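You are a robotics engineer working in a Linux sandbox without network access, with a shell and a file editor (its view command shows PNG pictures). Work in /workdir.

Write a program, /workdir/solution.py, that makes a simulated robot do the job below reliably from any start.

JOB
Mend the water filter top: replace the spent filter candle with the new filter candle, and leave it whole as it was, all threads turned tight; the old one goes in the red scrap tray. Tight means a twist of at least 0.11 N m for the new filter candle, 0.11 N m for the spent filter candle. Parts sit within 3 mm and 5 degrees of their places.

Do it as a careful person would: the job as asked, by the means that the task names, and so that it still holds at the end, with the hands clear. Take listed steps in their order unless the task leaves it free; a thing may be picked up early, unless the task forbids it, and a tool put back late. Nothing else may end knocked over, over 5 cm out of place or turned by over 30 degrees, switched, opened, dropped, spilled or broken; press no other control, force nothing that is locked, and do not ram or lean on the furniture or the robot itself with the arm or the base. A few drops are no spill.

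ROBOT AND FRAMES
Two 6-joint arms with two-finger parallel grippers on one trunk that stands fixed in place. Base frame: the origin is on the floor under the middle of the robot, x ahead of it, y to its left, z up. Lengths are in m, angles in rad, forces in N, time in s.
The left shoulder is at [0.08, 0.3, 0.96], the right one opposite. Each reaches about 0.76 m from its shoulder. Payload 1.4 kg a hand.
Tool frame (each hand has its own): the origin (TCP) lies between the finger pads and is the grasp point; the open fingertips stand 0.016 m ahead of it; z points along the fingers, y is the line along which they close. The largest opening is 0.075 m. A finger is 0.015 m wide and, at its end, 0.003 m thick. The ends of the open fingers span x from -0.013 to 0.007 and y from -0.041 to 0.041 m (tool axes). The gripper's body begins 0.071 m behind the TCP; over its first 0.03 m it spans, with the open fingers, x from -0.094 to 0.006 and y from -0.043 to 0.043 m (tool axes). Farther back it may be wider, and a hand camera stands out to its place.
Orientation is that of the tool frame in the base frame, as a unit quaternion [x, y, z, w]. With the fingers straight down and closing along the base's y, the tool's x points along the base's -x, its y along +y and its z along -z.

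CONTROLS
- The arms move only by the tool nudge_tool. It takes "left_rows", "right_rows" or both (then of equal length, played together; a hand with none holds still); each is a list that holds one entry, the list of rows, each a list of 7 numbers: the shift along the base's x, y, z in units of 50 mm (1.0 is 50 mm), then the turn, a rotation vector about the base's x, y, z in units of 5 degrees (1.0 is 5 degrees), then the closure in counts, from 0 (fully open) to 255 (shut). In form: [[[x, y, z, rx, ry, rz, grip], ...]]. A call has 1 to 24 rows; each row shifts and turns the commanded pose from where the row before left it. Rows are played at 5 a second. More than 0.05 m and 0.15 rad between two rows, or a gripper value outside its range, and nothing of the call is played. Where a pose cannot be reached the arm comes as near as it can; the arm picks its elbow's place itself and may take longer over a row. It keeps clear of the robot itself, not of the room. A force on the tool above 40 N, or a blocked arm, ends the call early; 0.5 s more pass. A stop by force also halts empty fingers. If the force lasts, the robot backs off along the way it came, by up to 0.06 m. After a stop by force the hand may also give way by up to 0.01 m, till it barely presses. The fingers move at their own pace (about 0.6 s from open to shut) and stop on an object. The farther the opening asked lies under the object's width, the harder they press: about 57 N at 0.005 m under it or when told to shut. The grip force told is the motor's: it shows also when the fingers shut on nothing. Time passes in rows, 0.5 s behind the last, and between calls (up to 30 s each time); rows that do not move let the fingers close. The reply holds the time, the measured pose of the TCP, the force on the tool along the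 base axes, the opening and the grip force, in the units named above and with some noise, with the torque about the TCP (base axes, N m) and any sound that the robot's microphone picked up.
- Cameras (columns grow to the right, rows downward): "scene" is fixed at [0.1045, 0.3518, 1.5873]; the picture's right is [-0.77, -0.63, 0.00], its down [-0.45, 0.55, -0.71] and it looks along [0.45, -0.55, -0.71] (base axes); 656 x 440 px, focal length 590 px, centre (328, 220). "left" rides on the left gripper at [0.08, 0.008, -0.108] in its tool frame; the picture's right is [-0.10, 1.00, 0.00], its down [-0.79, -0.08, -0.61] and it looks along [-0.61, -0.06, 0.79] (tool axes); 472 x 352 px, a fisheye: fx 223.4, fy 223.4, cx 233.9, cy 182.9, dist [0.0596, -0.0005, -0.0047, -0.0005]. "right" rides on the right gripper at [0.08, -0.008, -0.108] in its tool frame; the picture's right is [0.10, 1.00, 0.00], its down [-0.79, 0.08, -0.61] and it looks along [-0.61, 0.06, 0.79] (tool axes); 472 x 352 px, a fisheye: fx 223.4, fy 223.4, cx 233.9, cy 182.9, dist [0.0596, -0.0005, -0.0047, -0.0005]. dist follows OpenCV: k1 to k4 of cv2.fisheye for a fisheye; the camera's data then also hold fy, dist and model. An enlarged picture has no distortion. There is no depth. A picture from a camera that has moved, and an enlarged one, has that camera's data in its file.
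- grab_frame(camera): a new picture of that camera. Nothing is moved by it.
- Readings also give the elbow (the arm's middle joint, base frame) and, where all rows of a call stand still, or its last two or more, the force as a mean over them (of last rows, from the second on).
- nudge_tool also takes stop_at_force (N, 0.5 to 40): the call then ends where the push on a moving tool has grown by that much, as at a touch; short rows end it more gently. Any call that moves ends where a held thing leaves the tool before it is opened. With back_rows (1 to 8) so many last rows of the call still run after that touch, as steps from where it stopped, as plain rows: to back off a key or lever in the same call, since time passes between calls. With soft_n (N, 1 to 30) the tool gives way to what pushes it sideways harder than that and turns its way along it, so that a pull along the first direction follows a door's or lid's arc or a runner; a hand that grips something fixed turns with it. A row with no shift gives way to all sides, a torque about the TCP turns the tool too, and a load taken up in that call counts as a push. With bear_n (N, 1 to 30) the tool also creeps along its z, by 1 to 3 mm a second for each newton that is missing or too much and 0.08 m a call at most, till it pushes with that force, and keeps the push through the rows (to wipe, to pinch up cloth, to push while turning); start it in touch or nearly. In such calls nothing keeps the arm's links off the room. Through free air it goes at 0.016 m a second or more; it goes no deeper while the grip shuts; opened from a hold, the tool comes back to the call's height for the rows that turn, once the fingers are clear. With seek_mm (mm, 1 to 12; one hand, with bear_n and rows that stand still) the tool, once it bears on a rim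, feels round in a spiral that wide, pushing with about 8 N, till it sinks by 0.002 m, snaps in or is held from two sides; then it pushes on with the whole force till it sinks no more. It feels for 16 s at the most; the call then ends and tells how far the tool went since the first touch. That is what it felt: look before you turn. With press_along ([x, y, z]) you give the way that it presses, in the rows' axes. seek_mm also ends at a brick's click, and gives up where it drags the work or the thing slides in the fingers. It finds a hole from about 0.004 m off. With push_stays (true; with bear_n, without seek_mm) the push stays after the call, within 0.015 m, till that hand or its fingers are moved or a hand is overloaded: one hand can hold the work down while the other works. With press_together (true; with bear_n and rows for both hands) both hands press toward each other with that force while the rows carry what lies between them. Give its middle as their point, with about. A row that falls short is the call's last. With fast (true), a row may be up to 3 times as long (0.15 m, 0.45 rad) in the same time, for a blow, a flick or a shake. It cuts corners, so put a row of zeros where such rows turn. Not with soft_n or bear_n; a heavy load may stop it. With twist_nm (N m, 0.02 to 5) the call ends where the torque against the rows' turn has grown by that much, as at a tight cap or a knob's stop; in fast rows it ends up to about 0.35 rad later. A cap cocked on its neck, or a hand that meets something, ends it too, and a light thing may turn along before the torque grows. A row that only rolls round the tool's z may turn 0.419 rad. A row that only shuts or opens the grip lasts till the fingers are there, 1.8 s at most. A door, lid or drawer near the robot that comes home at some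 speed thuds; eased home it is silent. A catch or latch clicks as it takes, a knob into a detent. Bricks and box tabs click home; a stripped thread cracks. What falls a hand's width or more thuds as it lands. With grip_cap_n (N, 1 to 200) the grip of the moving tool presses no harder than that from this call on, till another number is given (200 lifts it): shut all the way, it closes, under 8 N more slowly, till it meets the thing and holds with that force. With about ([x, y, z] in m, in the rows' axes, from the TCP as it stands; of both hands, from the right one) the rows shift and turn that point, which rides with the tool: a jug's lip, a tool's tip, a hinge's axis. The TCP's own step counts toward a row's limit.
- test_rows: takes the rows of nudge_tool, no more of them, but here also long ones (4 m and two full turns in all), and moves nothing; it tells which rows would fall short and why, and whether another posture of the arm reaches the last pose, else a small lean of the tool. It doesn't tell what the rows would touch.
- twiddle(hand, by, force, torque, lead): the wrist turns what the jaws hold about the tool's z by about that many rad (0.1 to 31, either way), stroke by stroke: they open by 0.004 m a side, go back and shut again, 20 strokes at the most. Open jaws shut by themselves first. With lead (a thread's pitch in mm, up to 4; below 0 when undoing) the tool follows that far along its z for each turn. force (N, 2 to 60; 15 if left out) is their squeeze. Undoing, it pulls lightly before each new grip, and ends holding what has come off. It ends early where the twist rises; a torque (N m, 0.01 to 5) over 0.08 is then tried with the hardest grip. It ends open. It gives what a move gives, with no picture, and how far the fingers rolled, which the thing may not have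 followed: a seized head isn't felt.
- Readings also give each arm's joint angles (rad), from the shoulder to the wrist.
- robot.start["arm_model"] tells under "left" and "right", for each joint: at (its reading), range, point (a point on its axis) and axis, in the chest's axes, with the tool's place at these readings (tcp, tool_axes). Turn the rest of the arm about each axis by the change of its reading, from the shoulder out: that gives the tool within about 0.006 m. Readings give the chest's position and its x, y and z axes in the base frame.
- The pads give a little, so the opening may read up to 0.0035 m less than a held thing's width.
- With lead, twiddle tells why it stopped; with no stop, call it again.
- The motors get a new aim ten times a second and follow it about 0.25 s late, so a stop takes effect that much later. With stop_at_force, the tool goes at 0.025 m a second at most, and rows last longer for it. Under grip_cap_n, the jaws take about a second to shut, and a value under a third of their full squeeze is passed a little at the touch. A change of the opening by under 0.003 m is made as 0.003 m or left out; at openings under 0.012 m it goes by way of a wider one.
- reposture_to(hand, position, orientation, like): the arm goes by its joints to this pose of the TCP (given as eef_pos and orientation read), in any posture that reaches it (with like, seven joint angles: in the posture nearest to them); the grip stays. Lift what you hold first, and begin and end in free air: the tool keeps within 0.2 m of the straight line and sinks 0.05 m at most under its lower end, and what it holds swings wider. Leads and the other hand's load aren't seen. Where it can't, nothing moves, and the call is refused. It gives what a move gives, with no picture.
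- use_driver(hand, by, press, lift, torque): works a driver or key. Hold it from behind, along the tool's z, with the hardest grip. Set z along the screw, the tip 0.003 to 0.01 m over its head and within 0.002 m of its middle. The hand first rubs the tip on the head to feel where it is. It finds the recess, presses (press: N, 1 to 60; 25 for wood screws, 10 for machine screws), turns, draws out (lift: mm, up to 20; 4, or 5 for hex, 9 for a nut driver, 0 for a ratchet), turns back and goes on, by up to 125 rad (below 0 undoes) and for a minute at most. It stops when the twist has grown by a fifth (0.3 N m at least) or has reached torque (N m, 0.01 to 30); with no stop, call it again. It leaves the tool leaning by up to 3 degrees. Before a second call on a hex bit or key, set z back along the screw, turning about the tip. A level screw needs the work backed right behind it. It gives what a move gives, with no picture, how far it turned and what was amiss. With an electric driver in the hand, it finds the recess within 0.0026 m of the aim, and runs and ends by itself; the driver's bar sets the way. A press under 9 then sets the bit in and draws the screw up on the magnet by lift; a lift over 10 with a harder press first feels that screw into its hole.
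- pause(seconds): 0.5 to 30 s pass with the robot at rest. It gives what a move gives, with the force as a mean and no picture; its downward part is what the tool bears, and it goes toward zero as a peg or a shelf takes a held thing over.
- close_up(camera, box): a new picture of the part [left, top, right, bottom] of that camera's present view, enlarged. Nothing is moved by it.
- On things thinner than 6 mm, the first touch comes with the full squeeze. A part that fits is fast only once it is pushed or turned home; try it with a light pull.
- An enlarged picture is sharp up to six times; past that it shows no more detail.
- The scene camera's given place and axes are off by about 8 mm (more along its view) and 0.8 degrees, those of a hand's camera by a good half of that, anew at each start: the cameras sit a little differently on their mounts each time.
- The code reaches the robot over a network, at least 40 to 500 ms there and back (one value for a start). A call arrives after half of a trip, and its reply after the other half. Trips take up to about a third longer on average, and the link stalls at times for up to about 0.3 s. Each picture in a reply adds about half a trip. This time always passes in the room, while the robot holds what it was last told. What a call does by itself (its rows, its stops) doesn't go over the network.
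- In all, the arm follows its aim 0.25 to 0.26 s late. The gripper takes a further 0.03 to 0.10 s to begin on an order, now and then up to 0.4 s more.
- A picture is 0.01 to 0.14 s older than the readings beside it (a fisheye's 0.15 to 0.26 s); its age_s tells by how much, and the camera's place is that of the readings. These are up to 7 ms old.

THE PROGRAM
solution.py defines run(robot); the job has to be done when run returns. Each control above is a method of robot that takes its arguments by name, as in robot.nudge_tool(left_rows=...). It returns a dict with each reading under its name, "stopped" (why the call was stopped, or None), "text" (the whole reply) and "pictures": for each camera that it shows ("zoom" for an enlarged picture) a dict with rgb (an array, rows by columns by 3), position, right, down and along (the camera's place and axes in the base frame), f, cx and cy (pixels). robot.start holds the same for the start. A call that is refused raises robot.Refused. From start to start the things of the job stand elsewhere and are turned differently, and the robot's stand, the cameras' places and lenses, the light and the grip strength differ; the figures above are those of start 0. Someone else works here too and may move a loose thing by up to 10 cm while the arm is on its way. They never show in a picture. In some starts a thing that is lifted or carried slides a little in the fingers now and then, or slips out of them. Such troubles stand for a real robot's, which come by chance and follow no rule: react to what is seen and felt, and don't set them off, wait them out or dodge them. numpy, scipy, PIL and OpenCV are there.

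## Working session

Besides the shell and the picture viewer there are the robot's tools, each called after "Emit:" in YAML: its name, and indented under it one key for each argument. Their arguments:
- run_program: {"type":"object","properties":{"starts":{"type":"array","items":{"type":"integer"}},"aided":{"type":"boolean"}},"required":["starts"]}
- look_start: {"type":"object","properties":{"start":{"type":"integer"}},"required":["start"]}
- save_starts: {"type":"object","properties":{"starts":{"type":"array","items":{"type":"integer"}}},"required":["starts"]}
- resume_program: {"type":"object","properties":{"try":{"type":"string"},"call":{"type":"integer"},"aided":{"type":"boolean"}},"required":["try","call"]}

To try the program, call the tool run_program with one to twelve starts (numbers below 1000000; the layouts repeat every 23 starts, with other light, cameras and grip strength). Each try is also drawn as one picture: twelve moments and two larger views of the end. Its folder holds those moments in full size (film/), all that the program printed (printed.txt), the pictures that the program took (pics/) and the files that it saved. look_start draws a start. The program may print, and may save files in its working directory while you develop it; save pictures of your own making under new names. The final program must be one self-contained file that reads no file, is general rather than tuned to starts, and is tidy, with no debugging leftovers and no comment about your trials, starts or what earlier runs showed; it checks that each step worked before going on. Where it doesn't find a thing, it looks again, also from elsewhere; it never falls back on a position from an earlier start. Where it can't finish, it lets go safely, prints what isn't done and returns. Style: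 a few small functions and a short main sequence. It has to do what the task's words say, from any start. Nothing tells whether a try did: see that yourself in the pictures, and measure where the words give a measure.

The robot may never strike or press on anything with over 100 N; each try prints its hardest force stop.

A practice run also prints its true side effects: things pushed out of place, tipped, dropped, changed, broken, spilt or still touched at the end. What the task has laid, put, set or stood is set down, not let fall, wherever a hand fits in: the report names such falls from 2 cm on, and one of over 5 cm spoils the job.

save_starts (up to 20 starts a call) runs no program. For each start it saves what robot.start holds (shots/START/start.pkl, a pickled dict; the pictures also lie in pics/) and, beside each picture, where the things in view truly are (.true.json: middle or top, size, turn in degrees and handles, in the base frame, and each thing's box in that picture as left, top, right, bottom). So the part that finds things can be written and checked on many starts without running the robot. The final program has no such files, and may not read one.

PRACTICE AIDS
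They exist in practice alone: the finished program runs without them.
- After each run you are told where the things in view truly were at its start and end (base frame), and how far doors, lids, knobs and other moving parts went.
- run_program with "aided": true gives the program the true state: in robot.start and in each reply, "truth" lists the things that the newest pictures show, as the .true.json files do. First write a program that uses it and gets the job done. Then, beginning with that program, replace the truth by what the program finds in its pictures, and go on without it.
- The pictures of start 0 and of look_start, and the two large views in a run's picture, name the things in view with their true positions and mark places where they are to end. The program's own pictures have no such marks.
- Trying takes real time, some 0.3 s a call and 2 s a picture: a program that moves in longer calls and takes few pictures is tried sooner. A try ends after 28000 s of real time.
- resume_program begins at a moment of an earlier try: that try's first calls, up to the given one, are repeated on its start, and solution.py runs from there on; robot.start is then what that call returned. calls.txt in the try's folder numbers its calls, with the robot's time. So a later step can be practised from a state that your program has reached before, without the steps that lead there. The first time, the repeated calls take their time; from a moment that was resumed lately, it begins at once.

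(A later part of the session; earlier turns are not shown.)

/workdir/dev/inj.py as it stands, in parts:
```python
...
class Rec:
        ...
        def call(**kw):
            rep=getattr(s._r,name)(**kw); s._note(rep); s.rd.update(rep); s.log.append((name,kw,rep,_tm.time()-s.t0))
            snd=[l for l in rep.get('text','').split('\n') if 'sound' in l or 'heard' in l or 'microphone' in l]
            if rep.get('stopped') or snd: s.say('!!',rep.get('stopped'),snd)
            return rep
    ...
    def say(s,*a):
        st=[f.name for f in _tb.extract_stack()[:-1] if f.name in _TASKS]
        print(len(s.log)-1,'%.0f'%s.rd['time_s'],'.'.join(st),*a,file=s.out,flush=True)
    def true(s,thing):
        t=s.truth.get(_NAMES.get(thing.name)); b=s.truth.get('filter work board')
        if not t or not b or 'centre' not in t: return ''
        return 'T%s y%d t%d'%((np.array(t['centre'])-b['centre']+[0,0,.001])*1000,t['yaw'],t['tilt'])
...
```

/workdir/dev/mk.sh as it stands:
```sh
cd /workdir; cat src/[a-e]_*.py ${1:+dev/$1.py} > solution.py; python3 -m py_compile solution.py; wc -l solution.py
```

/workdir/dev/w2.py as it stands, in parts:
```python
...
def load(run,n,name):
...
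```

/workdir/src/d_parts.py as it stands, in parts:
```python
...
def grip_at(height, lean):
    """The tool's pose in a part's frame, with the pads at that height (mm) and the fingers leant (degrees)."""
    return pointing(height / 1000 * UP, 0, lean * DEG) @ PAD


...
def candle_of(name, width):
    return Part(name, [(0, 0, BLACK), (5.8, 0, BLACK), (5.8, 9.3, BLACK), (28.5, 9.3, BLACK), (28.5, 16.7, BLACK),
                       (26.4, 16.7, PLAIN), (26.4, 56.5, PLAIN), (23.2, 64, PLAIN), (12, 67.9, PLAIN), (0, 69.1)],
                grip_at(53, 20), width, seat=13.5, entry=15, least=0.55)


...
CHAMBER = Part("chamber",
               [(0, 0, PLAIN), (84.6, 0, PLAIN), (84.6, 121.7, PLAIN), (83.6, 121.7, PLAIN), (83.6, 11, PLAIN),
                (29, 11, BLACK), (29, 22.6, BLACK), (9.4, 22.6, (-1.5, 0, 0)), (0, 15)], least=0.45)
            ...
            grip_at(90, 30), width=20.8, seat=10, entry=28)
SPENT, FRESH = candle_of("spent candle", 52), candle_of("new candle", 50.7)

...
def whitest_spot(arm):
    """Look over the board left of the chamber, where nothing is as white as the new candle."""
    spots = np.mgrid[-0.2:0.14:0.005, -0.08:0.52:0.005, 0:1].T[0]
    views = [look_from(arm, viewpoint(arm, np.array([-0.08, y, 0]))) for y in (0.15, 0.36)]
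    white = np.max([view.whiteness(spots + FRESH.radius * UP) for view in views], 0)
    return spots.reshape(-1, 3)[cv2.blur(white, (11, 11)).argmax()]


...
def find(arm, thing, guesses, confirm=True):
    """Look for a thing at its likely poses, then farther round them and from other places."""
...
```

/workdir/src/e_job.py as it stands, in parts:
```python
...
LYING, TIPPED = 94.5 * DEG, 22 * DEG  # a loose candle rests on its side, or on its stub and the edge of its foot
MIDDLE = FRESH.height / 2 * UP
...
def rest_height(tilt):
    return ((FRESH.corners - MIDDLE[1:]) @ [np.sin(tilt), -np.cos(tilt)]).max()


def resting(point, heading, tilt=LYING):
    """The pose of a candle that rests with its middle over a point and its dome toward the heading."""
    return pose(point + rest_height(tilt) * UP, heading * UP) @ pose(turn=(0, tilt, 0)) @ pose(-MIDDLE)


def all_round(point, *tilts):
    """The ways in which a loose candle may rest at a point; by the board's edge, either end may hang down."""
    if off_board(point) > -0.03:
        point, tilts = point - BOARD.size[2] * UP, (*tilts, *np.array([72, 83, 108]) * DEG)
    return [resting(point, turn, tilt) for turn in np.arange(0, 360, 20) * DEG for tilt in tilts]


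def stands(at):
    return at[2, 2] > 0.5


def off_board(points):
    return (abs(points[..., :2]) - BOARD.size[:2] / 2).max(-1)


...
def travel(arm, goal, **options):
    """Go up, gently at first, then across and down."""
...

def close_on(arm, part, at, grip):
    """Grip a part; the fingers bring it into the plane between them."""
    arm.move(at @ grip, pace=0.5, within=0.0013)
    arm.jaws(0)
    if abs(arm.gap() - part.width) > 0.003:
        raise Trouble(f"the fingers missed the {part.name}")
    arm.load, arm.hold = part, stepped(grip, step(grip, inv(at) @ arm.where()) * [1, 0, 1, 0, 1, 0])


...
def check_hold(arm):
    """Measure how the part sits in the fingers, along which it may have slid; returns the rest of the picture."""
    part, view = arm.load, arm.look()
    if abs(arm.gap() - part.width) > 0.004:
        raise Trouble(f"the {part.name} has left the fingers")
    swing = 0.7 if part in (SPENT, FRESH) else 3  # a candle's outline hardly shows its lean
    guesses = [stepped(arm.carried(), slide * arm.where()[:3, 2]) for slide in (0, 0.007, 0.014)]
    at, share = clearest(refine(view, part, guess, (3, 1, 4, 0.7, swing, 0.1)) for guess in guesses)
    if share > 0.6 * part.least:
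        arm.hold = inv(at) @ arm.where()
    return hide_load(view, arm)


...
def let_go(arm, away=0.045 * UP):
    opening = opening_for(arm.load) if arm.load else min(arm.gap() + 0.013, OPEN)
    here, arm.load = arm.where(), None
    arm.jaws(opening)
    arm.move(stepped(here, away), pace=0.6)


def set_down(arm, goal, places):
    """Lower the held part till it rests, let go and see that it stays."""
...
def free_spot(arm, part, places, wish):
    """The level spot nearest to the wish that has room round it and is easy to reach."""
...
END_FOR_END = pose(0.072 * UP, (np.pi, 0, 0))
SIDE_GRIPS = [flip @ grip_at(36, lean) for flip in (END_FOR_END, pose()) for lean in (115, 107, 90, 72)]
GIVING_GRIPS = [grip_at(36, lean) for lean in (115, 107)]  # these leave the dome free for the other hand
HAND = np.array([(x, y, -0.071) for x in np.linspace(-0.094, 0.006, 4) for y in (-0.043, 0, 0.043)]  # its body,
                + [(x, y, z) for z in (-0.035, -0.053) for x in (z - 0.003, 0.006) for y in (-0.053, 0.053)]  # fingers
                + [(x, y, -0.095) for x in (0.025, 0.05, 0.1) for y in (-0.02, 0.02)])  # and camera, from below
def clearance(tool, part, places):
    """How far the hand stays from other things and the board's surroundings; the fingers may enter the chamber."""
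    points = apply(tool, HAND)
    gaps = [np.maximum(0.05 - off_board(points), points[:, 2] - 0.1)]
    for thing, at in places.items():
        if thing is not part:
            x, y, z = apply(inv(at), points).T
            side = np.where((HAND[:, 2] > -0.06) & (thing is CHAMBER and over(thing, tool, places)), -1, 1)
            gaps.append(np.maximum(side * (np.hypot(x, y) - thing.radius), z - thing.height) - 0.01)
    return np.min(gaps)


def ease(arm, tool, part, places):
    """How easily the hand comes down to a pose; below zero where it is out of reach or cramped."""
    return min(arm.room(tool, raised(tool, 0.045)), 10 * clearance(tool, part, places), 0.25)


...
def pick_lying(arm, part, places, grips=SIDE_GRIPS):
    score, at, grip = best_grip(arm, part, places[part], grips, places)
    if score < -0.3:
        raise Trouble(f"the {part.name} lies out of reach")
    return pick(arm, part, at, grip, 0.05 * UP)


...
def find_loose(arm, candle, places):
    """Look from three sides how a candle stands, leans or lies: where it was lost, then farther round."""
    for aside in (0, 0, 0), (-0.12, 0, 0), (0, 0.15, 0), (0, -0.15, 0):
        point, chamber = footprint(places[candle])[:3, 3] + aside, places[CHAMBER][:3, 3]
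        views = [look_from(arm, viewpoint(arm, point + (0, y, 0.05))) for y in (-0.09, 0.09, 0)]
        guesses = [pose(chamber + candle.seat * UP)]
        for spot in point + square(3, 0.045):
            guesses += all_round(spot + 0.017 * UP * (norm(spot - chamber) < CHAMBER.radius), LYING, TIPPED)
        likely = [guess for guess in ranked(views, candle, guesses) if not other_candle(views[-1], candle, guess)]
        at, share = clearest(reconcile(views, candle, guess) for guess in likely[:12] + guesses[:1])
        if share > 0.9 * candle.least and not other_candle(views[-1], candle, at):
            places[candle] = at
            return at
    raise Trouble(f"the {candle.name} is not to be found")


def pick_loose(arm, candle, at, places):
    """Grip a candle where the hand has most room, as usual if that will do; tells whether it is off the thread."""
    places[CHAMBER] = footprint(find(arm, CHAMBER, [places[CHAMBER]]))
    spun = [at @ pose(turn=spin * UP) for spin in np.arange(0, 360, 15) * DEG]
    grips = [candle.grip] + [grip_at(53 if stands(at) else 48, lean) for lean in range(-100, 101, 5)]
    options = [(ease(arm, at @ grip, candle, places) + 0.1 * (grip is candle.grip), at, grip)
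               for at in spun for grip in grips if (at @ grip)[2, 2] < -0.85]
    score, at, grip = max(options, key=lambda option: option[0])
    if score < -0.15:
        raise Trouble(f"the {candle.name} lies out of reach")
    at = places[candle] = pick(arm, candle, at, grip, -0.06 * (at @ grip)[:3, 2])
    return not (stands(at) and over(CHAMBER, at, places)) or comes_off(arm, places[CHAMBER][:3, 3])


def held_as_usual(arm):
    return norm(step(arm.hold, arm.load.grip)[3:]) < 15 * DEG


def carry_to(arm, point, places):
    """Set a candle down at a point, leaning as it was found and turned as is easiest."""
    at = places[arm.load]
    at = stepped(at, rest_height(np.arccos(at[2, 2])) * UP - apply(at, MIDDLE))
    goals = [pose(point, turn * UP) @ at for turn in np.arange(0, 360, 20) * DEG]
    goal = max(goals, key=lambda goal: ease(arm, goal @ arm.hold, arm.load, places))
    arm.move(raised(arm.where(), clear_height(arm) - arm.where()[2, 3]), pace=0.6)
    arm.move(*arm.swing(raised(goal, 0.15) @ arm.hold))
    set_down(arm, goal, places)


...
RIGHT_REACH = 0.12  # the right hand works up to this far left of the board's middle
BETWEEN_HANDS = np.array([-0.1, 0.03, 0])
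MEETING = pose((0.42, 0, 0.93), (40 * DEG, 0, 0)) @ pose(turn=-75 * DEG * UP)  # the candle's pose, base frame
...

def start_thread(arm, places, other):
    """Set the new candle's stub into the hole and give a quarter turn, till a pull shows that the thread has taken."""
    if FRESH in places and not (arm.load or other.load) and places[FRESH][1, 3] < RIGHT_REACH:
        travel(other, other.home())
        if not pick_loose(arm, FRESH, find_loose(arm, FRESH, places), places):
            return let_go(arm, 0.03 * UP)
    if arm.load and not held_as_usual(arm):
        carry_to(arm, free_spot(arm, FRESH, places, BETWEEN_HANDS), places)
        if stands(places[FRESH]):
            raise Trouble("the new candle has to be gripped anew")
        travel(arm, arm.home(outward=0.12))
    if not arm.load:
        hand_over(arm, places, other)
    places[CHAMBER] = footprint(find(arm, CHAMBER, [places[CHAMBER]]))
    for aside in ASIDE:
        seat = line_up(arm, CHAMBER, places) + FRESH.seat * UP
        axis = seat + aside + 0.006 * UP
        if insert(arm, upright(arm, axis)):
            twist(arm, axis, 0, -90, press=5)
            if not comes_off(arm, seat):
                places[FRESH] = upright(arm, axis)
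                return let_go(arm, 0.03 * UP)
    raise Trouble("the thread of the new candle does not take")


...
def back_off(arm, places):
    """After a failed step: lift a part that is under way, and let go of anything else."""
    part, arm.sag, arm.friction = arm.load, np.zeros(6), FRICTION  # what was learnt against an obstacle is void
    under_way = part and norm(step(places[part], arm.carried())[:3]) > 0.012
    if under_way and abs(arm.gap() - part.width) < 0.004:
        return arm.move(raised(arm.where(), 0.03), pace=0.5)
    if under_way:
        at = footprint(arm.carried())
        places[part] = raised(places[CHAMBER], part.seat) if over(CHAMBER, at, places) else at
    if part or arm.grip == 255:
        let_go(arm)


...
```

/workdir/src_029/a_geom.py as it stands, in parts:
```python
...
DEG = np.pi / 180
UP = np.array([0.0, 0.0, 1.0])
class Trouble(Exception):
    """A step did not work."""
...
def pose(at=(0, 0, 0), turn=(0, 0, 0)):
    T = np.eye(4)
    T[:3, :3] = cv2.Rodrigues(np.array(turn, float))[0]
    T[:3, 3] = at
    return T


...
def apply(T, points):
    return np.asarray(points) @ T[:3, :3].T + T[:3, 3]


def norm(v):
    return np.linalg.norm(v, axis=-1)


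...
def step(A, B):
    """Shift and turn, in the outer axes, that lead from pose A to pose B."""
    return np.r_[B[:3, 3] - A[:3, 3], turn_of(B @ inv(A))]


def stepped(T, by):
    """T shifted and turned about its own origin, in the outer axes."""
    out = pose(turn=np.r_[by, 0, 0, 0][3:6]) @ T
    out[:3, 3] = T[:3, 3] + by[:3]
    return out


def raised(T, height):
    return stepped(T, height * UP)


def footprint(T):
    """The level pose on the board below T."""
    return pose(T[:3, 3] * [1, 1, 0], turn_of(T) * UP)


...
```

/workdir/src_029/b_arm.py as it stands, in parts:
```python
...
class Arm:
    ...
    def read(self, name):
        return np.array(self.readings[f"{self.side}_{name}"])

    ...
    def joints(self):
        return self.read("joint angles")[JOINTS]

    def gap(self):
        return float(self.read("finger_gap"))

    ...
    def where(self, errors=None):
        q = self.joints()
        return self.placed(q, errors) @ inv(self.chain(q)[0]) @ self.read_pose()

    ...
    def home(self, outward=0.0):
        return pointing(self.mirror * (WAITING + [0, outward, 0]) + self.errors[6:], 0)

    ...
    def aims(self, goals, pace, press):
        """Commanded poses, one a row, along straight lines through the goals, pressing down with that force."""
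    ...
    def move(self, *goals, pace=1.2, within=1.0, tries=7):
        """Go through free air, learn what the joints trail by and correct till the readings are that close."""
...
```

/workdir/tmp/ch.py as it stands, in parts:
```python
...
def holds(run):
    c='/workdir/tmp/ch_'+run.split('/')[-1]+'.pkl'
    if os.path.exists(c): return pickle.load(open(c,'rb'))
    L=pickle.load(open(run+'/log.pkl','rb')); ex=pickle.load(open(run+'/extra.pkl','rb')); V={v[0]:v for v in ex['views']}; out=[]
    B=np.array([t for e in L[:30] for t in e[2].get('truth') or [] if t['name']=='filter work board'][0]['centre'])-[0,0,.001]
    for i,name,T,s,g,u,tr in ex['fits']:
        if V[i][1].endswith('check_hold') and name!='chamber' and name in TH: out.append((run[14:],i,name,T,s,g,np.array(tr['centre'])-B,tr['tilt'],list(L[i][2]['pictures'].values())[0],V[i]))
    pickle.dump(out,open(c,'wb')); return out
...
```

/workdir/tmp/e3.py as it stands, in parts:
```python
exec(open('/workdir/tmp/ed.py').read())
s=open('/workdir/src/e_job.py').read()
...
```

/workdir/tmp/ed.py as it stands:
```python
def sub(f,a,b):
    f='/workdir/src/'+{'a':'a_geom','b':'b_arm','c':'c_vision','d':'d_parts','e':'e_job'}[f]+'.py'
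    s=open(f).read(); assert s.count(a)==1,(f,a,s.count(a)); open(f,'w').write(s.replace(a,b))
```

```bash
cd /workdir; grep -n "start_thread" runs/031_start319/dev.txt | grep -v reconcile | cut -c1-240 | head -40; grep -n "" runs/031_start319/calls.txt | sed -n 235,290p | cut -c1-160; cat dev/mock.py; cat dev/ma.sh
```

```text
82:221 351 start_thread.hand_over.fetch.find SEE new can 0.86 [-76.1 156.4  31.6] tilt az-116 el-3 T[-75. 159.  27.] y168 t95 
83:225 356 start_thread.hand_over.fetch.find.find SEE new can 0.93 [-75.7 155.6  29.9] tilt az-116 el-3 T[-75. 159.  27.] y168 t95 
84:229 363 start_thread.hand_over.fetch.pick_lying.pick SEE new can 0.70 [-77.  157.6  27.5] tilt az-116 el-4 T[-75. 159.  27.] y168 t95 
85:232 368 start_thread.hand_over.fetch.pick_lying.pick GRIP at [-75.4 161.7  33.6] miss [-0.2 -1.   0.5] e [-0.  -0.1  0.2 -0.2 -0.3 -0.4] F [-1.4 -1.3  0.8] Tz 0.0 g51.6 off [ 0.6  0.  -1. ]
86:234 373 start_thread.hand_over !! stopped in row 6 (left hand): the held thing left the tool; the commanded pose is now the measured one []
235:235 374.0 s nudge_tool
236:236 375.5 s nudge_tool
237:237 380.1 s nudge_tool
238:238 384.0 s nudge_tool
239:239 385.3 s nudge_tool
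240:240 386.4 s pause
241:241 386.6 s grab_frame
242:242 388.7 s nudge_tool
243:243 389.9 s nudge_tool
244:244 391.0 s pause
245:245 391.1 s grab_frame
246:246 393.0 s nudge_tool
247:247 394.3 s nudge_tool
248:248 395.4 s pause
249:249 395.5 s grab_frame
250:250 427.3 s nudge_tool
251:251 428.6 s nudge_tool
252:252 429.7 s pause
253:253 429.8 s grab_frame
254:254 432.3 s nudge_tool
255:255 433.5 s nudge_tool
256:256 434.6 s pause
257:257 434.7 s grab_frame
258:258 436.3 s nudge_tool
259:259 437.6 s nudge_tool
260:260 438.7 s pause
261:261 438.8 s grab_frame
262:262 470.4 s nudge_tool
263:263 471.7 s nudge_tool
264:264 472.8 s pause
265:265 472.9 s grab_frame
266:266 475.2 s nudge_tool
267:267 476.4 s nudge_tool
268:268 477.5 s pause
269:269 477.6 s grab_frame
270:270 479.6 s nudge_tool
271:271 480.9 s nudge_tool
272:272 482.0 s pause
273:273 482.1 s grab_frame
274:274 515.2 s nudge_tool
275:275 516.4 s nudge_tool
276:276 517.7 s pause
277:277 517.8 s grab_frame
278:278 520.2 s nudge_tool
279:279 521.5 s nudge_tool
280:280 522.6 s pause
281:281 522.7 s grab_frame
282:282 524.5 s nudge_tool
283:283 525.7 s nudge_tool
284:284 526.8 s pause
285:285 526.9 s grab_frame
286:286 558.1 s nudge_tool
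287:287 559.5 s nudge_tool
288:288 560.7 s nudge_tool
289:289 561.8 s pause
290:290 561.9 s grab_frame
import sys,pickle,json,glob,os
import numpy as np
from scipy.spatial.transform import Rotation
G={'__name__':'sol'}
for f in sorted(glob.glob('/workdir/src/[a-e]_*.py')): exec(compile(open(f).read(),f,'exec'),G)
globals().update({k:v for k,v in G.items() if k[0]!='_' and k!='run'})
import traceback; np.set_printoptions(suppress=True)
G['FRICTION']=FRICTION*0; G['STIFFNESS']=np.array([1e6]*5+[10])
class Refused(Exception): pass
def hand(gap):
    P=[]
    for s in(1,-1):
        for t in np.linspace(0,1,12):
            for x in np.linspace(.006,-.005-.06*t,5):
                for y in (gap/2,gap/2+.003+.033*t*t): P.append([x,s*y,.016-.087*t])
    P+=[[x,y,z] for x in np.linspace(-.094,.006,10) for y in np.linspace(-.043,.043,7) for z in(-.071,-.1)]
    P+=[[x,y,z] for x in(.02,.04,.06,.08,.1) for y in(-.02,.02) for z in(-.1,-.13)]
    P+=[[-.044+.035*np.cos(a),.035*np.sin(a),z] for a in np.arange(0,6.2,1) for z in(-.13,-.17,-.22)]
    return np.array(P)
def stack(): return '.'.join(f.name for f in traceback.extract_stack() if f.filename.endswith(('e_job.py','d_parts.py')) and f.name not in('run','attempt','<lambda>'))
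class Mock:
    Refused=Refused
    def __init__(s,B,tray,new):
        s.start=pickle.load(open('/workdir/shots/0/start.pkl','rb')); s.st={k:v for k,v in s.start.items() if k not in('pictures','arm_model')}; s.B=np.r_[B,.747]
        s.a={h:Arm(s,h,s.st) for h in('left','right')}
        for a in s.a.values(): a.errors[6:]=-s.B; a.held=None
        s.w={CHAMBER:pose((0,-.2,0)),TRAY:pose((*tray[:2],0),tray[2]*DEG*UP),FRESH:resting(np.r_[new[:2],0],new[2]*DEG) if len(new)<4 else resting(np.r_[new[:2],-.012],new[2]*DEG,new[3]*DEG)}
        for p in(LID,DISH,CAGE,SPENT): s.w[p]=pose((0,-.2,p.seat))
        s.thread={SPENT:1080.}; s.notes={}; s.n=0; s.tm={}; s.t1=0; s.pics=0
    def note(s,k,v):
        k=stack()+' '+k; s.notes[k]=max(s.notes.get(k,0),v)
    def nudge_tool(s,**kw):
        s.n+=1
        for h,a in s.a.items():
            if h+'_rows' not in kw: continue
            rows=kw[h+'_rows'][0]; assert 1<=len(rows)<=24
            for k,r in enumerate(rows):
                d=np.array(r[:6])*np.repeat([.05,np.radians(5)],3)
                if np.linalg.norm(d[:3])>.05 or np.linalg.norm(d[3:])>.15: raise Refused(f'row {k+1}')
                a.command=stepped(a.command,d); before=a.where(); goal=pose(-s.B)@a.command; p=a.held
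                if p and p in s.thread:
                    s.thread[p]-=step(before,goal)[5]/DEG
                    if s.thread[p]<0 and p is SPENT: del s.thread[p]
                    else: goal[2,3]=before[2,3]
                elif p:
                    c=goal@a.H; low=p.seat+.006*(p is FRESH) if norm(c[:2,3]-[0,-.2])<.02 else -.012*(abs(c[1,3])>.44)
                    if c[2,2]>.8 and c[2,3]<low: goal[2,3]+=low-c[2,3]
                q,room=a.solve(goal,a.joints())
                if room<-1e-3: s.note('short',-room)
                s.st[h+'_torque']=[0,0,.04+.35*(p is FRESH and s.thread.get(p,0)>1080)]
                T=a.chain(q)[0]; s.st[h+'_joint angles']=list(np.insert(q,2,0)); s.st[h+'_eef_pos']=list(T[:3,3]); s.st[h+'_orientation']=list(Rotation.from_matrix(T[:3,:3]).as_quat())
                gap=.075*(1-r[6]/255); W=a.where()
                if gap<.01 and not p:
                    for t,P in s.w.items():
                        c=apply(inv(P)@W@inv(PAD),np.zeros(3))
                        if isinstance(t,Part) and t.width and norm(c[:2])<.005 and (abs(c[2]-t.grip[2,3]+.008)<.005 or t in(FRESH,SPENT) and .025<c[2]<.06): a.held=p=t; a.H=inv(W)@P
                if gap>.01: a.held=p=None
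                if p:
                    gap=p.width; s.w[p]=W@a.H
                    if p is FRESH and p not in s.thread and norm(s.w[p][:3,3]-[0,-.2,.0135])<.01: s.thread[p]=0
                s.st[h+'_finger_gap']=gap; s.st['time_s']+=.2
                P=apply(W,hand(gap))
                if p: P=np.vstack([P,apply(s.w[p],np.vstack([circle(*c,np.arange(12)*np.pi/6) for c in p.corners]))]); 
                n=len(hand(gap))
                r_=norm(P[:,:2]-[0,-.2]); m=(abs(r_-.084)<.005)&(P[:,2]<.126)
                if p in(LID,DISH) and norm(s.w[p][:2,3]-[0,-.2])<.006: m[n:]=0
                if m.any(): s.note('rim',.126-P[m,2].min())
                m=(P[:,0]>.18)&(abs(P[:,1])<.22)&(P[:,2]<.26)
                if m.any(): s.note('leaflet',P[m,0].max()-.18)
                m=(P[:,1]>.49+np.maximum(.078-P[:,2],0)*.15)&(P[:,2]<.085)&(P[:,0]>-.09)
                if m.any(): s.note('basket',np.minimum(P[m,1]-.49,.085-P[m,2]).max())
                zz=P[:n,2]+.012*(off_board(P[:n])>0)
                if zz.min()<.002: s.note('floor',.002-zz.min())
                for t in(LID,DISH,CAGE,SPENT):
                    if t is p or t.name in CUR: continue
                    c=apply(inv(s.w[t]),P); m=(norm(c[:,:2])<t.radius+.003)&(c[:,2]>0)&(c[:,2]<t.height+.003)
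                    if m.any() and norm(s.w[t][:2,3]-W[:2,3])>.03: s.note('hit '+t.name,t.height+.003-c[m,2].min())
                o=s.a['left' if h=='right' else 'right']; Q=apply(o.where(),hand(o.gap()))
                if norm(o.where()[:3,3]-W[:3,3])<.4:
                    from scipy.spatial.distance import cdist
                    d=cdist(P[:n],Q).min()
                    if d<.015: s.note('hands',.015-d)
        s.st['time_s']+=.8; k=stack().split('.')[0]; s.tm[k]=s.tm.get(k,0)+s.st['time_s']-s.t1; s.t1=s.st['time_s']
        s.st['right_contact_force']=[0,0,-7 if s.a['right'].held in s.thread else -1]
        return dict(s.st,pictures={},stopped=None,text='')
    def grab_frame(s,camera): s.pics+=1; return {'pictures':{camera:s.start['pictures'][camera]},'stopped':None}
    def pause(s,**kw): s.st['time_s']+=1; return dict(s.st,pictures={},text='',stopped=None)
CUR=[]
def true_pose(thing,guess):
    T=M.w[thing]
    if thing is TRAY: return T
    return min((T@pose(turn=a*DEG*UP) for a in range(0,360,1)),key=lambda A:-np.trace(A[:3,:3].T@guess[:3,:3]))
def vis(view,thing,T):
    S=inv(view.camera)@T; o=thing.outline(inv(S)[:3,3]); f=view.sees(view.pixels(apply(S,o[:,:3]))).mean()
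    if f<.5: M.note('unseen '+thing.name,1-f)
    return f
def m_refine(view,thing,guess,doubt=None,reaches=None): T=true_pose(thing,guess); vis(view,thing,T); return T,.9
def m_search(view,thing,guesses):
    g=max(guesses,key=lambda g:g[:3,2]@M.w[thing][:3,2]); T=true_pose(thing,g); return T,.9*(vis(view,thing,T)>.25)
def m_board(arm,view): arm.errors=np.r_[np.zeros(6),-M.B]
_ws=G['whitest_spot']
def m_white(arm):
    c=apply(M.w[FRESH],MIDDLE); seen=[]
    old=View.whiteness
    def w(v,pts):
        px=v.pixels(apply(inv(v.camera),c+square(1,.025))); seen.append(v.sees(px).mean()); return old(v,pts)
    View.whiteness=w; _ws(arm); View.whiteness=old
    if max(seen)<.9: M.note('white unseen',1-max(seen))
    return c*[1,1,0]
G.update(whitest_spot=m_white,other_candle=lambda *a:False,refine=m_refine,search=m_search,find_board=m_board,calibrate_mount=lambda a,v:True,calibrate_joints=lambda a,v:True)
L=[((.547,-.11),(-.015,-.013,-24),(-.042,.255,13)),((.497,-.01),(.019,.076,-76),(-.019,.27,141)),((.497,-.01),(-.071,.124,47),(-.037,.309,96)),((.547,-.16),(-.045,.076,-179),(-.04,.215,-102)),((.547,-.16),(0,.052,7),(-.022,.328,-118)),((.497,-.11),(-.087,.128,-80),(-.013,.308,-46)),((.547,-.16),(.049,.012,-164),(-.049,.277,-151)),((.397,-.06),(.034,.049,131),(.011,.326,-18)),((.497,-.16),(-.004,-.012,-158),(.005,.224,17)),((.547,-.11),(-.07,.114,139),(-.002,.27,94)),((.547,-.01),(.05,.13,0),(.03,.22,90))]
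L+=[((.447,-.11),(-.03,.112,54),(-.018,.343,8)),((.547,-.16),(0,.082,30),(-.042,.203,-77)),((.447,-.06),(-.131,.037,-43),(.042,.064,130)),((.447,-.06),(-.049,.162,-151),(-.017,.455,-145,72)),((.497,-.01),(-.097,.032,-63),(-.033,.268,-17)),((.497,-.11),(-.023,.022,-86),(.003,.226,-66)),((.497,-.01),(.026,.057,-19),(-.108,.423,103)),((.497,-.06),(-.058,.086,66),(.012,.267,22)),((.497,-.06),(-.129,.052,-152),(.022,.361,35)),((.547,-.06),(-.136,-.011,-43),(-.075,.159,168)),((.397,-.01),(-.048,.144,103),(.026,.317,0)),((.497,-.01),(.006,.019,9),(-.036,.25,-37))]
def fetch_only(M):
    readings,places=dict(M.start),{}
    right,left=arms=Arm(M,'right',readings),Arm(M,'left',readings)
    for a in arms: a.errors=a.known=np.r_[np.zeros(6),-M.B]
    M.w[SPENT]=resting(M.w[TRAY][:3,3]+.004*UP,np.pi/2,TIPPED); del M.thread[SPENT]
    for p,at in(LID,(-.14,-.54,-.012)),(DISH,(-.11,-.35,0)),(CAGE,(-.14,-.18,0)): M.w[p]=pose(at)
    places.update({p:M.w[p] for p in M.w if p is not FRESH})
    G['travel'](right,right.home(.12))
    old=G['pick']; picks=[]
    def pk(arm,part,at,grip,*a): picks.append('%s%d'%('F' if grip[2,0]>0 else 'S',np.degrees(np.arccos(-grip[2,2])))); return old(arm,part,at,grip,*a)
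    G['pick']=pk
    try: G['fetch'](left,places)
    except Trouble as t: print('FAIL',t)
    G['pick']=old; return picks
for i in sys.argv[1:]:
    if i[0]=='f':
        i=int(i[1:])
        if i<len(L): B,t,n=L[i]
        else:
            r=np.random.default_rng(i); B=(r.choice([.397,.447,.497,.547]),r.choice([-.01,-.06,-.11,-.16]))
            while 1:
                t=(r.uniform(-.14,.05),r.uniform(-.02,.17),r.uniform(0,180)); n=(r.uniform(-.12,.07),r.uniform(.03,.45),r.uniform(0,360))
                if np.hypot(t[0]-n[0],t[1]-n[1])>.125: break
        M=Mock(B,t,(n[0],n[1],n[2]+90,*n[3:])); p=fetch_only(M)
        print('==',i,np.round(B,2),np.round(t[:2],2),np.round(n,2),p,'time %.0f'%M.st['time_s'],{k:round(v,3) for k,v in M.notes.items()}); continue
    i=int(i); B,t,n=L[i]; M=Mock(B,t,(n[0],n[1],n[2]+90,*n[3:])); G['run'](M)
    print('==',i,'time %.0f'%M.st['time_s'],'calls',M.n,'pics',M.pics,{t.name[:5]:(T[:3,3]*1000).round().tolist() for t,T in M.w.items() if t not in(TRAY,CHAMBER)})
    if i==0: print({k:round(v) for k,v in M.tm.items()})
    for k,v in M.notes.items(): print('   ',k,'%.3f'%v)
cd /workdir; (for i in ${1:-0 2 4 6 8 10}; do python3 dev/mock.py $i 2>&1 | tail -12; done > tmp/m0.txt) & (for i in ${2:-1 3 5 7 9}; do python3 dev/mock.py $i 2>&1 | tail -12; done > tmp/m1.txt); wait; cat tmp/m0.txt tmp/m1.txt | cut -c1-220 | head -${3:-50}
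```

```bash
cd /workdir; for d in runs/*; do if grep -q -E "left the tool|left the fingers" $d/printed.txt 2>/dev/null; then echo "$d: $(grep -h -m1 -E '!! .*left the tool' $d/dev.txt 2>/dev/null | cut -c1-70) | $(grep -v '^calls' $d/printed.txt | tail -1 | cut -c1-90)"; fi; done; ls runs | cut -c1-3 | uniq -c | tr '\n' ' '
```

```text
runs/005_start0:  |    {'name': 'candle cage', 'centre': [0.55, -0.331, 0.804], 'size': [0.067, 0.067, 0.094],
runs/012_start30: 253 381 screw_in.start_thread.line_up.hover.travel !! stopped in row 4 | Not done: the new candle is not to be found
runs/017_start75: 441 687 put_back.hover.travel !! stopped in row 7 (right hand): the he | stopped in row 7 (right hand): the held thing left the tool; the commanded pose is now the
runs/019_start122: 413 662 put_back.hover.travel !! stopped in row 6 (right hand): the he | injected slip
runs/021_start166: 386 588 put_back.hover.travel !! stopped in row 6 (right hand): the he | stopped in row 6 (right hand): the held thing left the tool; the commanded pose is now the
runs/022_start22:  | stopped in row 5 (right hand): the held thing left the tool; the commanded pose is now the
runs/024_start44: 450 832 put_back.hover.travel !! stopped in row 8 (right hand): the he | stopped in row 8 (right hand): the held thing left the tool; the commanded pose is now the
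runs/024_start59: 402 640 put_back.hover.travel !! stopped in row 6 (right hand): the he | stopped in row 6 (right hand): the held thing left the tool; the commanded pose is now the
runs/025_start190: 415 621 put_back.hover.travel !! stopped in row 7 (right hand): the he | stopped in row 7 (right hand): the held thing left the tool; the commanded pose is now the
runs/025_start194: 184 325 scrap.stand_in_tray.find.travel !! stopped in row 8 (right han | Stopped: stopped in row 1 (right hand): the held thing left the tool; the commanded pose i
runs/026_start4: 237 423 scrap.stand_in_tray.find.travel !! stopped in row 7 (right han | recovered
runs/027_start10: 294 562 start_thread.carry_to !! stopped in row 8 (right hand): the he | Stopped: the new candle lies out of reach. Not done: fit the new candle; screw it tight; p
runs/029_start235:  | stopped in row 12 (right hand): the held thing left the tool; the commanded pose is now th
runs/029_start236:  | stopped in row 7 (right hand): the held thing left the tool; the commanded pose is now the
runs/029_start240:  | stopped in row 12 (left hand): the held thing left the tool; the commanded pose is now the
runs/030_start204: 523 969 put_back.hover.travel !! stopped in row 6 (right hand): the he | stopped in row 6 (right hand): the held thing left the tool; the commanded pose is now the
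runs/031_start319: 234 373 start_thread.hand_over !! stopped in row 6 (left hand): the he | Stopped: the new candle is not to be found. Not done: fit the new candle; screw it tight; 
      1 002       1 003       1 004       1 005       1 006       1 007       1 008       1 009       1 010       3 011      12 012       2 013       4 014      12 015       1 016      12 017      12 018      12 019      12 020      12 021      12 022      12 024      12 025      12 026      12 027      12 028      12 029      12 030      12 031 
```

```bash
cd /workdir; cat dev/slip.py | head -30; python3 - <<'E'
import pickle,numpy as np
s=pickle.load(open('shots/0/start.pkl','rb'))
m=s['arm_model']['left']; print(np.round(m['range'],2)); print(np.round(m['at'],2))
E
```

```text
exec(open('/workdir/dev/lib.py').read())
np.set_printoptions(precision=0)
N={'chamber lid':25,'strainer dish':52,'candle cage':21,'spent filter candle':52,'new filter candle':51}
for run in sys.argv[1:]:
    L=pickle.load(open(f'/workdir/runs/{run}/log.pkl','rb')); print('==',run); seg={}; rest={}
    for i,(n,kw,rep,t) in enumerate(L):
        T={x['name']:x for x in rep.get('truth') or []}
        if n=='grab_frame' or not T or 'right_eef_pos' not in rep: continue
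        for h in('left','right'):
            H=pose(rep[h+'_eef_pos'],Rotation.from_quat(rep[h+'_orientation']).as_rotvec()); held=None
            if rep[h+'_grasp_force']>5:
                for k in N:
                    if k in T and abs(rep[h+'_finger_gap']*1000-N[k])<4 and norm(T[k]['centre']-H[:3,3])<.07 and (held is None or norm(T[k]['centre']-H[:3,3])<norm(T[held]['centre']-H[:3,3])): held=k
            if held:
                p=apply(inv(H),np.array(T[held]['centre']))*1000; old=seg.get(h)
                if old and old[0]==held and norm(p-old[1])>4.5: print('  ',i,'t%.0f'%rep['time_s'],h,held,'jump',p-old[1],'tilt',old[2],T[held]['tilt'],'z%.0f'%(T[held]['centre'][2]*1000-747),'moved %.0f'%(norm(H[:3,3]-old[3])*1000),'turn %.0f'%(norm(turn_of(H@inv(old[4])))/DEG))
                seg[h]=(held,p,T[held]['tilt'],H[:3,3],H)
            else: seg[h]=None
        for k,x in T.items():
            if 'centre' not in x: continue
            c=np.array(x['centre']); d=min(norm(c-rep[h+'_eef_pos']) for h in('left','right'))
            if k in rest and norm(c-rest[k][0])>.012 and d>.13 and rest[k][1]>.13: print('  ',i,'t%.0f'%rep['time_s'],'MOVED',k,(c-rest[k][0])*1000,'hand %.0f'%(d*1000))
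            rest[k]=(c,d)
[[-2.58  3.02]
 [-1.54  2.06]
 [ 0.    0.  ]
 [ 0.03  3.05]
 [-1.54  1.54]
 [ 0.03  3.11]
 [-2.06  2.06]]
[ 0.01  0.07  0.    1.59  1.48  1.58 -0.01]
```

```bash
cd /workdir; cp -r src src_031; cat > tmp/p40.py <<'E'
exec(open('/workdir/tmp/ed.py').read())
sub('e','''def off_board(points):''','''def lies(at):
    return abs(at[2, 2]) <= 0.5


def off_board(points):''')
sub('e','''    if abs(arm.gap() - part.width) > 0.003:
        raise Trouble(f"the fingers missed the {part.name}")''','''    if not holds(arm, part):
        raise Trouble(f"the fingers missed the {part.name}")''')
sub('e','''def close_on(arm, part, at, grip):''','''def holds(arm, part):
    """Whether the opening suits the part; a candle is a little wider at its foot."""
    return -0.0035 < arm.gap() - part.width < (0.007 if part in CANDLES else 0.0035)


def close_on(arm, part, at, grip):''')
sub('e','''    if abs(arm.gap() - part.width) > 0.004:
        raise Trouble(f"the {part.name} has left the fingers")
    swing = 0.7 if part in (SPENT, FRESH) else 3''','''    if not holds(arm, part):
        raise Trouble(f"the {part.name} has left the fingers")
    swing = 0.7 if part in CANDLES else 3''')
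sub('e','''    if under_way and abs(arm.gap() - part.width) < 0.004:''','''    if under_way and holds(arm, part):''')
sub('d','''SPENT, FRESH = candle_of(''','''SPENT, FRESH = CANDLES = candle_of(''')
sub('e','''these leave the dome free for the other hand
''','''these leave the dome free for the other hand
FOOT_GRIPS = [END_FOR_END @ grip_at(59, lean) for lean in (40, -40)]  # to lay down one that stands on its dome
''')
sub('e','''    """How far the hand stays from other things and the board's surroundings; the fingers may enter the chamber."""
    points = apply(tool, HAND)
    gaps = [np.maximum(0.05 - off_board(points), points[:, 2] - 0.1)]''','''    """How far the hand stays from the board, its surroundings and other things; the fingers may enter the chamber."""
    points = apply(tool, HAND)
    gaps = [points[:, 2] - 0.01, np.maximum(0.05 - off_board(points), points[:, 2] - 0.1)]''')
sub('e','''            guesses += all_round(spot + 0.017 * UP * (norm(spot - chamber) < CHAMBER.radius), LYING, TIPPED)
''','''            floor = spot + 0.017 * UP * (norm(spot - chamber) < CHAMBER.radius)
            guesses += all_round(floor, LYING, TIPPED) + [resting(floor, 0, np.pi)]
''')
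sub('e','''    places[CHAMBER] = footprint(find(arm, CHAMBER, [places[CHAMBER]]))
    spun =''','''    if norm(step(places[CHAMBER], at)[:2]) < 2 * CHAMBER.radius:
        places[CHAMBER] = footprint(find(arm, CHAMBER, [places[CHAMBER]]))
    spun =''')
sub('e','''    grips = [candle.grip] + [grip_at''','''    grips = [candle.grip, *FOOT_GRIPS] + [grip_at''')
sub('e','''if (at @ grip)[2, 2] < -0.85]''','''if (at @ grip)[2, 2] < -0.75]''')
sub('e','''    return norm(step(arm.hold, arm.load.grip)[3:]) < 15 * DEG
''','''    return norm(step(arm.hold, arm.load.grip if arm.side == "right" else GIVING_GRIPS[0])[3:]) < 15 * DEG
''')
sub('e','''    """Set a candle down at a point, leaning as it was found and turned as is easiest."""
    at = places[arm.load]
    at = stepped(at, rest_height(np.arccos(at[2, 2])) * UP - apply(at, MIDDLE))
    goals = [pose(point, turn * UP) @ at for turn in np.arange(0, 360, 20) * DEG]
''','''    """Set a candle down at a point, turned as is easiest: on its stub if it is held from above, else on its side."""
    tilt = TIPPED if arm.hold[2, 2] < -0.5 else LYING
    goals = [resting(point, turn, tilt) @ pose(turn=spin * UP)
             for turn in np.arange(0, 360, 20) * DEG for spin in (0, np.pi)]
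''')
sub('e','''def start_thread(arm, places, other):''','''def regain(arm, places, other):
    """Go after the lost new candle with the nearer hand; tells whether it is off the thread."""
    if places[FRESH][1, 3] > RIGHT_REACH:
        arm, other = other, arm
    travel(other, other.home(outward=0.12))
    at = find_loose(arm, FRESH, places)
    return (arm.side == "left" and lies(at)) or pick_loose(arm, FRESH, at, places)


def start_thread(arm, places, other):''')
sub('e','''    if FRESH in places and not (arm.load or other.load) and places[FRESH][1, 3] < RIGHT_REACH:
        travel(other, other.home())
        if not pick_loose(arm, FRESH, find_loose(arm, FRESH, places), places):
            return let_go(arm, 0.03 * UP)
    if arm.load and not held_as_usual(arm):
        carry_to(arm, free_spot(arm, FRESH, places, BETWEEN_HANDS), places)
        if stands(places[FRESH]):
            raise Trouble("the new candle has to be gripped anew")
        travel(arm, arm.home(outward=0.12))
''','''    if FRESH in places and not (arm.load or other.load or regain(arm, places, other)):
        return let_go(arm, 0.03 * UP)
    for hand in arm, other:
        if hand.load and not held_as_usual(hand):
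            carry_to(hand, free_spot(hand, FRESH, places, BETWEEN_HANDS), places)
            travel(hand, hand.home(outward=0.12))
            if not lies(places[FRESH]):
                raise Trouble("the new candle has to be gripped anew")
''')
E
python3 tmp/p40.py; awk 'length>120{print FILENAME": "FNR}' src/*; bash dev/mk.sh rec2; grep -h " GRIP " runs/03[01]_*/dev.txt | awk '{t=$3; sub(/\..*/,"",t); for(i=1;i<=NF;i++) if($i ~ /^g[0-9]/) print t, int(substr($i,2)*2)/2}' | sort | uniq -c
```

```text
1354 solution.py
      5 lift_out 20
     19 lift_out 20.5
     23 lift_out 25
      1 lift_out 25.5
      6 lift_out 51.5
      2 lift_out 52
     16 lift_out 52.5
     23 put_back 20.5
      2 put_back 24.5
     51 put_back 25
      4 put_back 25.5
      6 put_back 51.5
      8 put_back 52
     22 put_back 52.5
      1 start_thread 49.5
      9 start_thread 50
      5 start_thread 50.5
     16 start_thread 51
     14 start_thread 51.5
      4 start_thread 52
      2 start_thread 52.5
     19 tighten 49.5
     88 tighten 50
     15 tighten 50.5
     18 tighten 51
     16 tighten 51.5
      3 tighten 52
     19 unscrew 51
     87 unscrew 51.5
     59 unscrew 52
      3 unscrew 52.5
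```

```bash
cd /workdir; cat > tmp/p41.py <<'E'
exec(open('/workdir/tmp/ed.py').read())
sub('e','''    return -0.0035 < arm.gap() - part.width < (0.007 if part in CANDLES else 0.0035)''','''    return -0.004 < arm.gap() - part.width < (0.007 if part in CANDLES else 0.004)''')
E
python3 tmp/p41.py
cat > dev/inj3.py <<'E'

# ---- injected losses of the new candle by the left hand
_run2=run
def run(robot):
    G=globals(); rng=np.random.default_rng(int(abs(sum(robot.start['left_eef_pos'])+sum(robot.start['right_eef_pos']))*1e4))
    mode=rng.choice(_MODES); ofetch=G['fetch']; ofind=G['find']; print('mode',mode)
    class Done(BaseException): pass
    for k in('lift_out','unscrew','scrap'): G[k]=lambda *a:None
    def f2(arm,thing,guesses,*r):
        if thing is CHAMBER:
            if arm.load: raise Done
            return guesses[0]
        return ofind(arm,thing,guesses,*r)
    G['find']=f2
    def fetch2(a,places):
        G['fetch']=ofetch
        if mode=='swing':
            ofetch(a,places); aims=a.aims(a.swing(pose(a.errors[6:])@MEETING@a.hold),1.2,0); k=int(rng.integers(3,min(len(aims),16)))
            a.robot.say('INJECT',k,len(aims))
            rows=a.rows(aims[:k+3])
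            for r in rows[k:]: r[6]=55.
            a.call('nudge_tool',left_rows=[rows]); a.command,a.target=aims[:k+3][-1],a.joints(); a.grip=55.
            a.call('pause',seconds=1); a.robot.say('FELL',a.robot.true(FRESH)); a.gap=lambda:0.0; ob=G['back_off']
            def bo(arm,places):
                ob(arm,places)
                if arm is a: del a.gap; G['back_off']=ob
            G['back_off']=bo
            raise Trouble('injected slip')
        places[FRESH]=ofind(a,FRESH,all_round(whitest_spot(a),LYING))
        pick_lying(a,FRESH,places,FOOT_GRIPS if mode=='dome' else [grip_at(48,55),grip_at(48,-55)@pose()])
        spot=free_spot(a,FRESH,places,np.array([rng.uniform(-.12,.04),rng.uniform(.03,.36),0]))
        goals=[resting(spot,t,np.pi if mode=='dome' else TIPPED)@pose(turn=s*UP) for t in np.arange(0,360,20)*DEG for s in(0,np.pi)]
        goal=max(goals,key=lambda g:ease(a,g@a.hold,FRESH,places))
        a.move(raised(a.where(),.12),pace=.6); a.move(*a.swing(raised(goal,.12)@a.hold)); set_down(a,goal,places)
        a.robot.say('FELL',a.robot.true(FRESH)); places[FRESH]=pose(spot+np.r_[rng.normal(0,.025,2),0]); a.move(raised(a.where(),.08))
        raise Trouble('injected slip')
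    G['fetch']=fetch2
    try: _run2(robot)
    except Done: print('recovered')
_MODES=['swing','swing','dome','dome','stub']
E
cat dev/rec2.py dev/inj3.py > dev/inj.py; bash dev/mk.sh inj; bash dev/ma.sh "0" "7"; python3 dev/mock.py f0 f1 f2 f3 f4 f5 f14 f17 | cut -c1-200
```

```text
1394 solution.py
== 0 time 703 calls 339 pics 64 {'new c': [-0.0, -200.0, 21.0], 'lid': [5.0, -200.0, 119.0], 'strai': [5.0, -200.0, 107.0], 'candl': [5.0, -200.0, 12.0], 'spent': [-10.0, -25.0, 5.0]}
{'calibrate': 47, 'survey': 15, 'lift_out': 75, 'unscrew': 136, 'scrap': 22, 'start_thread': 125, 'tighten': 181, 'put_back': 97, 'withdraw': 5}
== 7 time 659 calls 316 pics 56 {'new c': [0.0, -200.0, 21.0], 'lid': [4.0, -199.0, 119.0], 'strai': [4.0, -199.0, 107.0], 'candl': [4.0, -199.0, 12.0], 'spent': [42.0, 39.0, 5.0]}
== 0 [ 0.55 -0.11] [-0.02 -0.01] [-0.04  0.26 13.  ] ['F65', 'S107'] time 78 {}
== 1 [ 0.5  -0.01] [0.02 0.08] [ -0.02   0.27 141.  ] ['F65', 'S115'] time 75 {}
== 2 [ 0.5  -0.01] [-0.07  0.12] [-0.04  0.31 96.  ] ['F65', 'S115'] time 72 {}
== 3 [ 0.55 -0.16] [-0.04  0.08] [  -0.04    0.22 -102.  ] ['S107'] time 26 {}
== 4 [ 0.55 -0.16] [0.   0.05] [  -0.02    0.33 -118.  ] ['S115'] time 26 {}
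== 5 [ 0.5  -0.11] [-0.09  0.13] [ -0.01   0.31 -46.  ] ['S115'] time 26 {}
== 14 [ 0.45 -0.06] [-0.05  0.16] [  -0.02    0.46 -145.     72.  ] ['S72', 'S107'] time 70 {'fetch.pick_lying.pick.close_on basket': np.float64(0.001), 'fetch.lay_down basket': np.float64(0.002)}
== 17 [ 0.5  -0.01] [0.03 0.06] [ -0.11   0.42 103.  ] ['F90', 'S115'] time 69 {}
```

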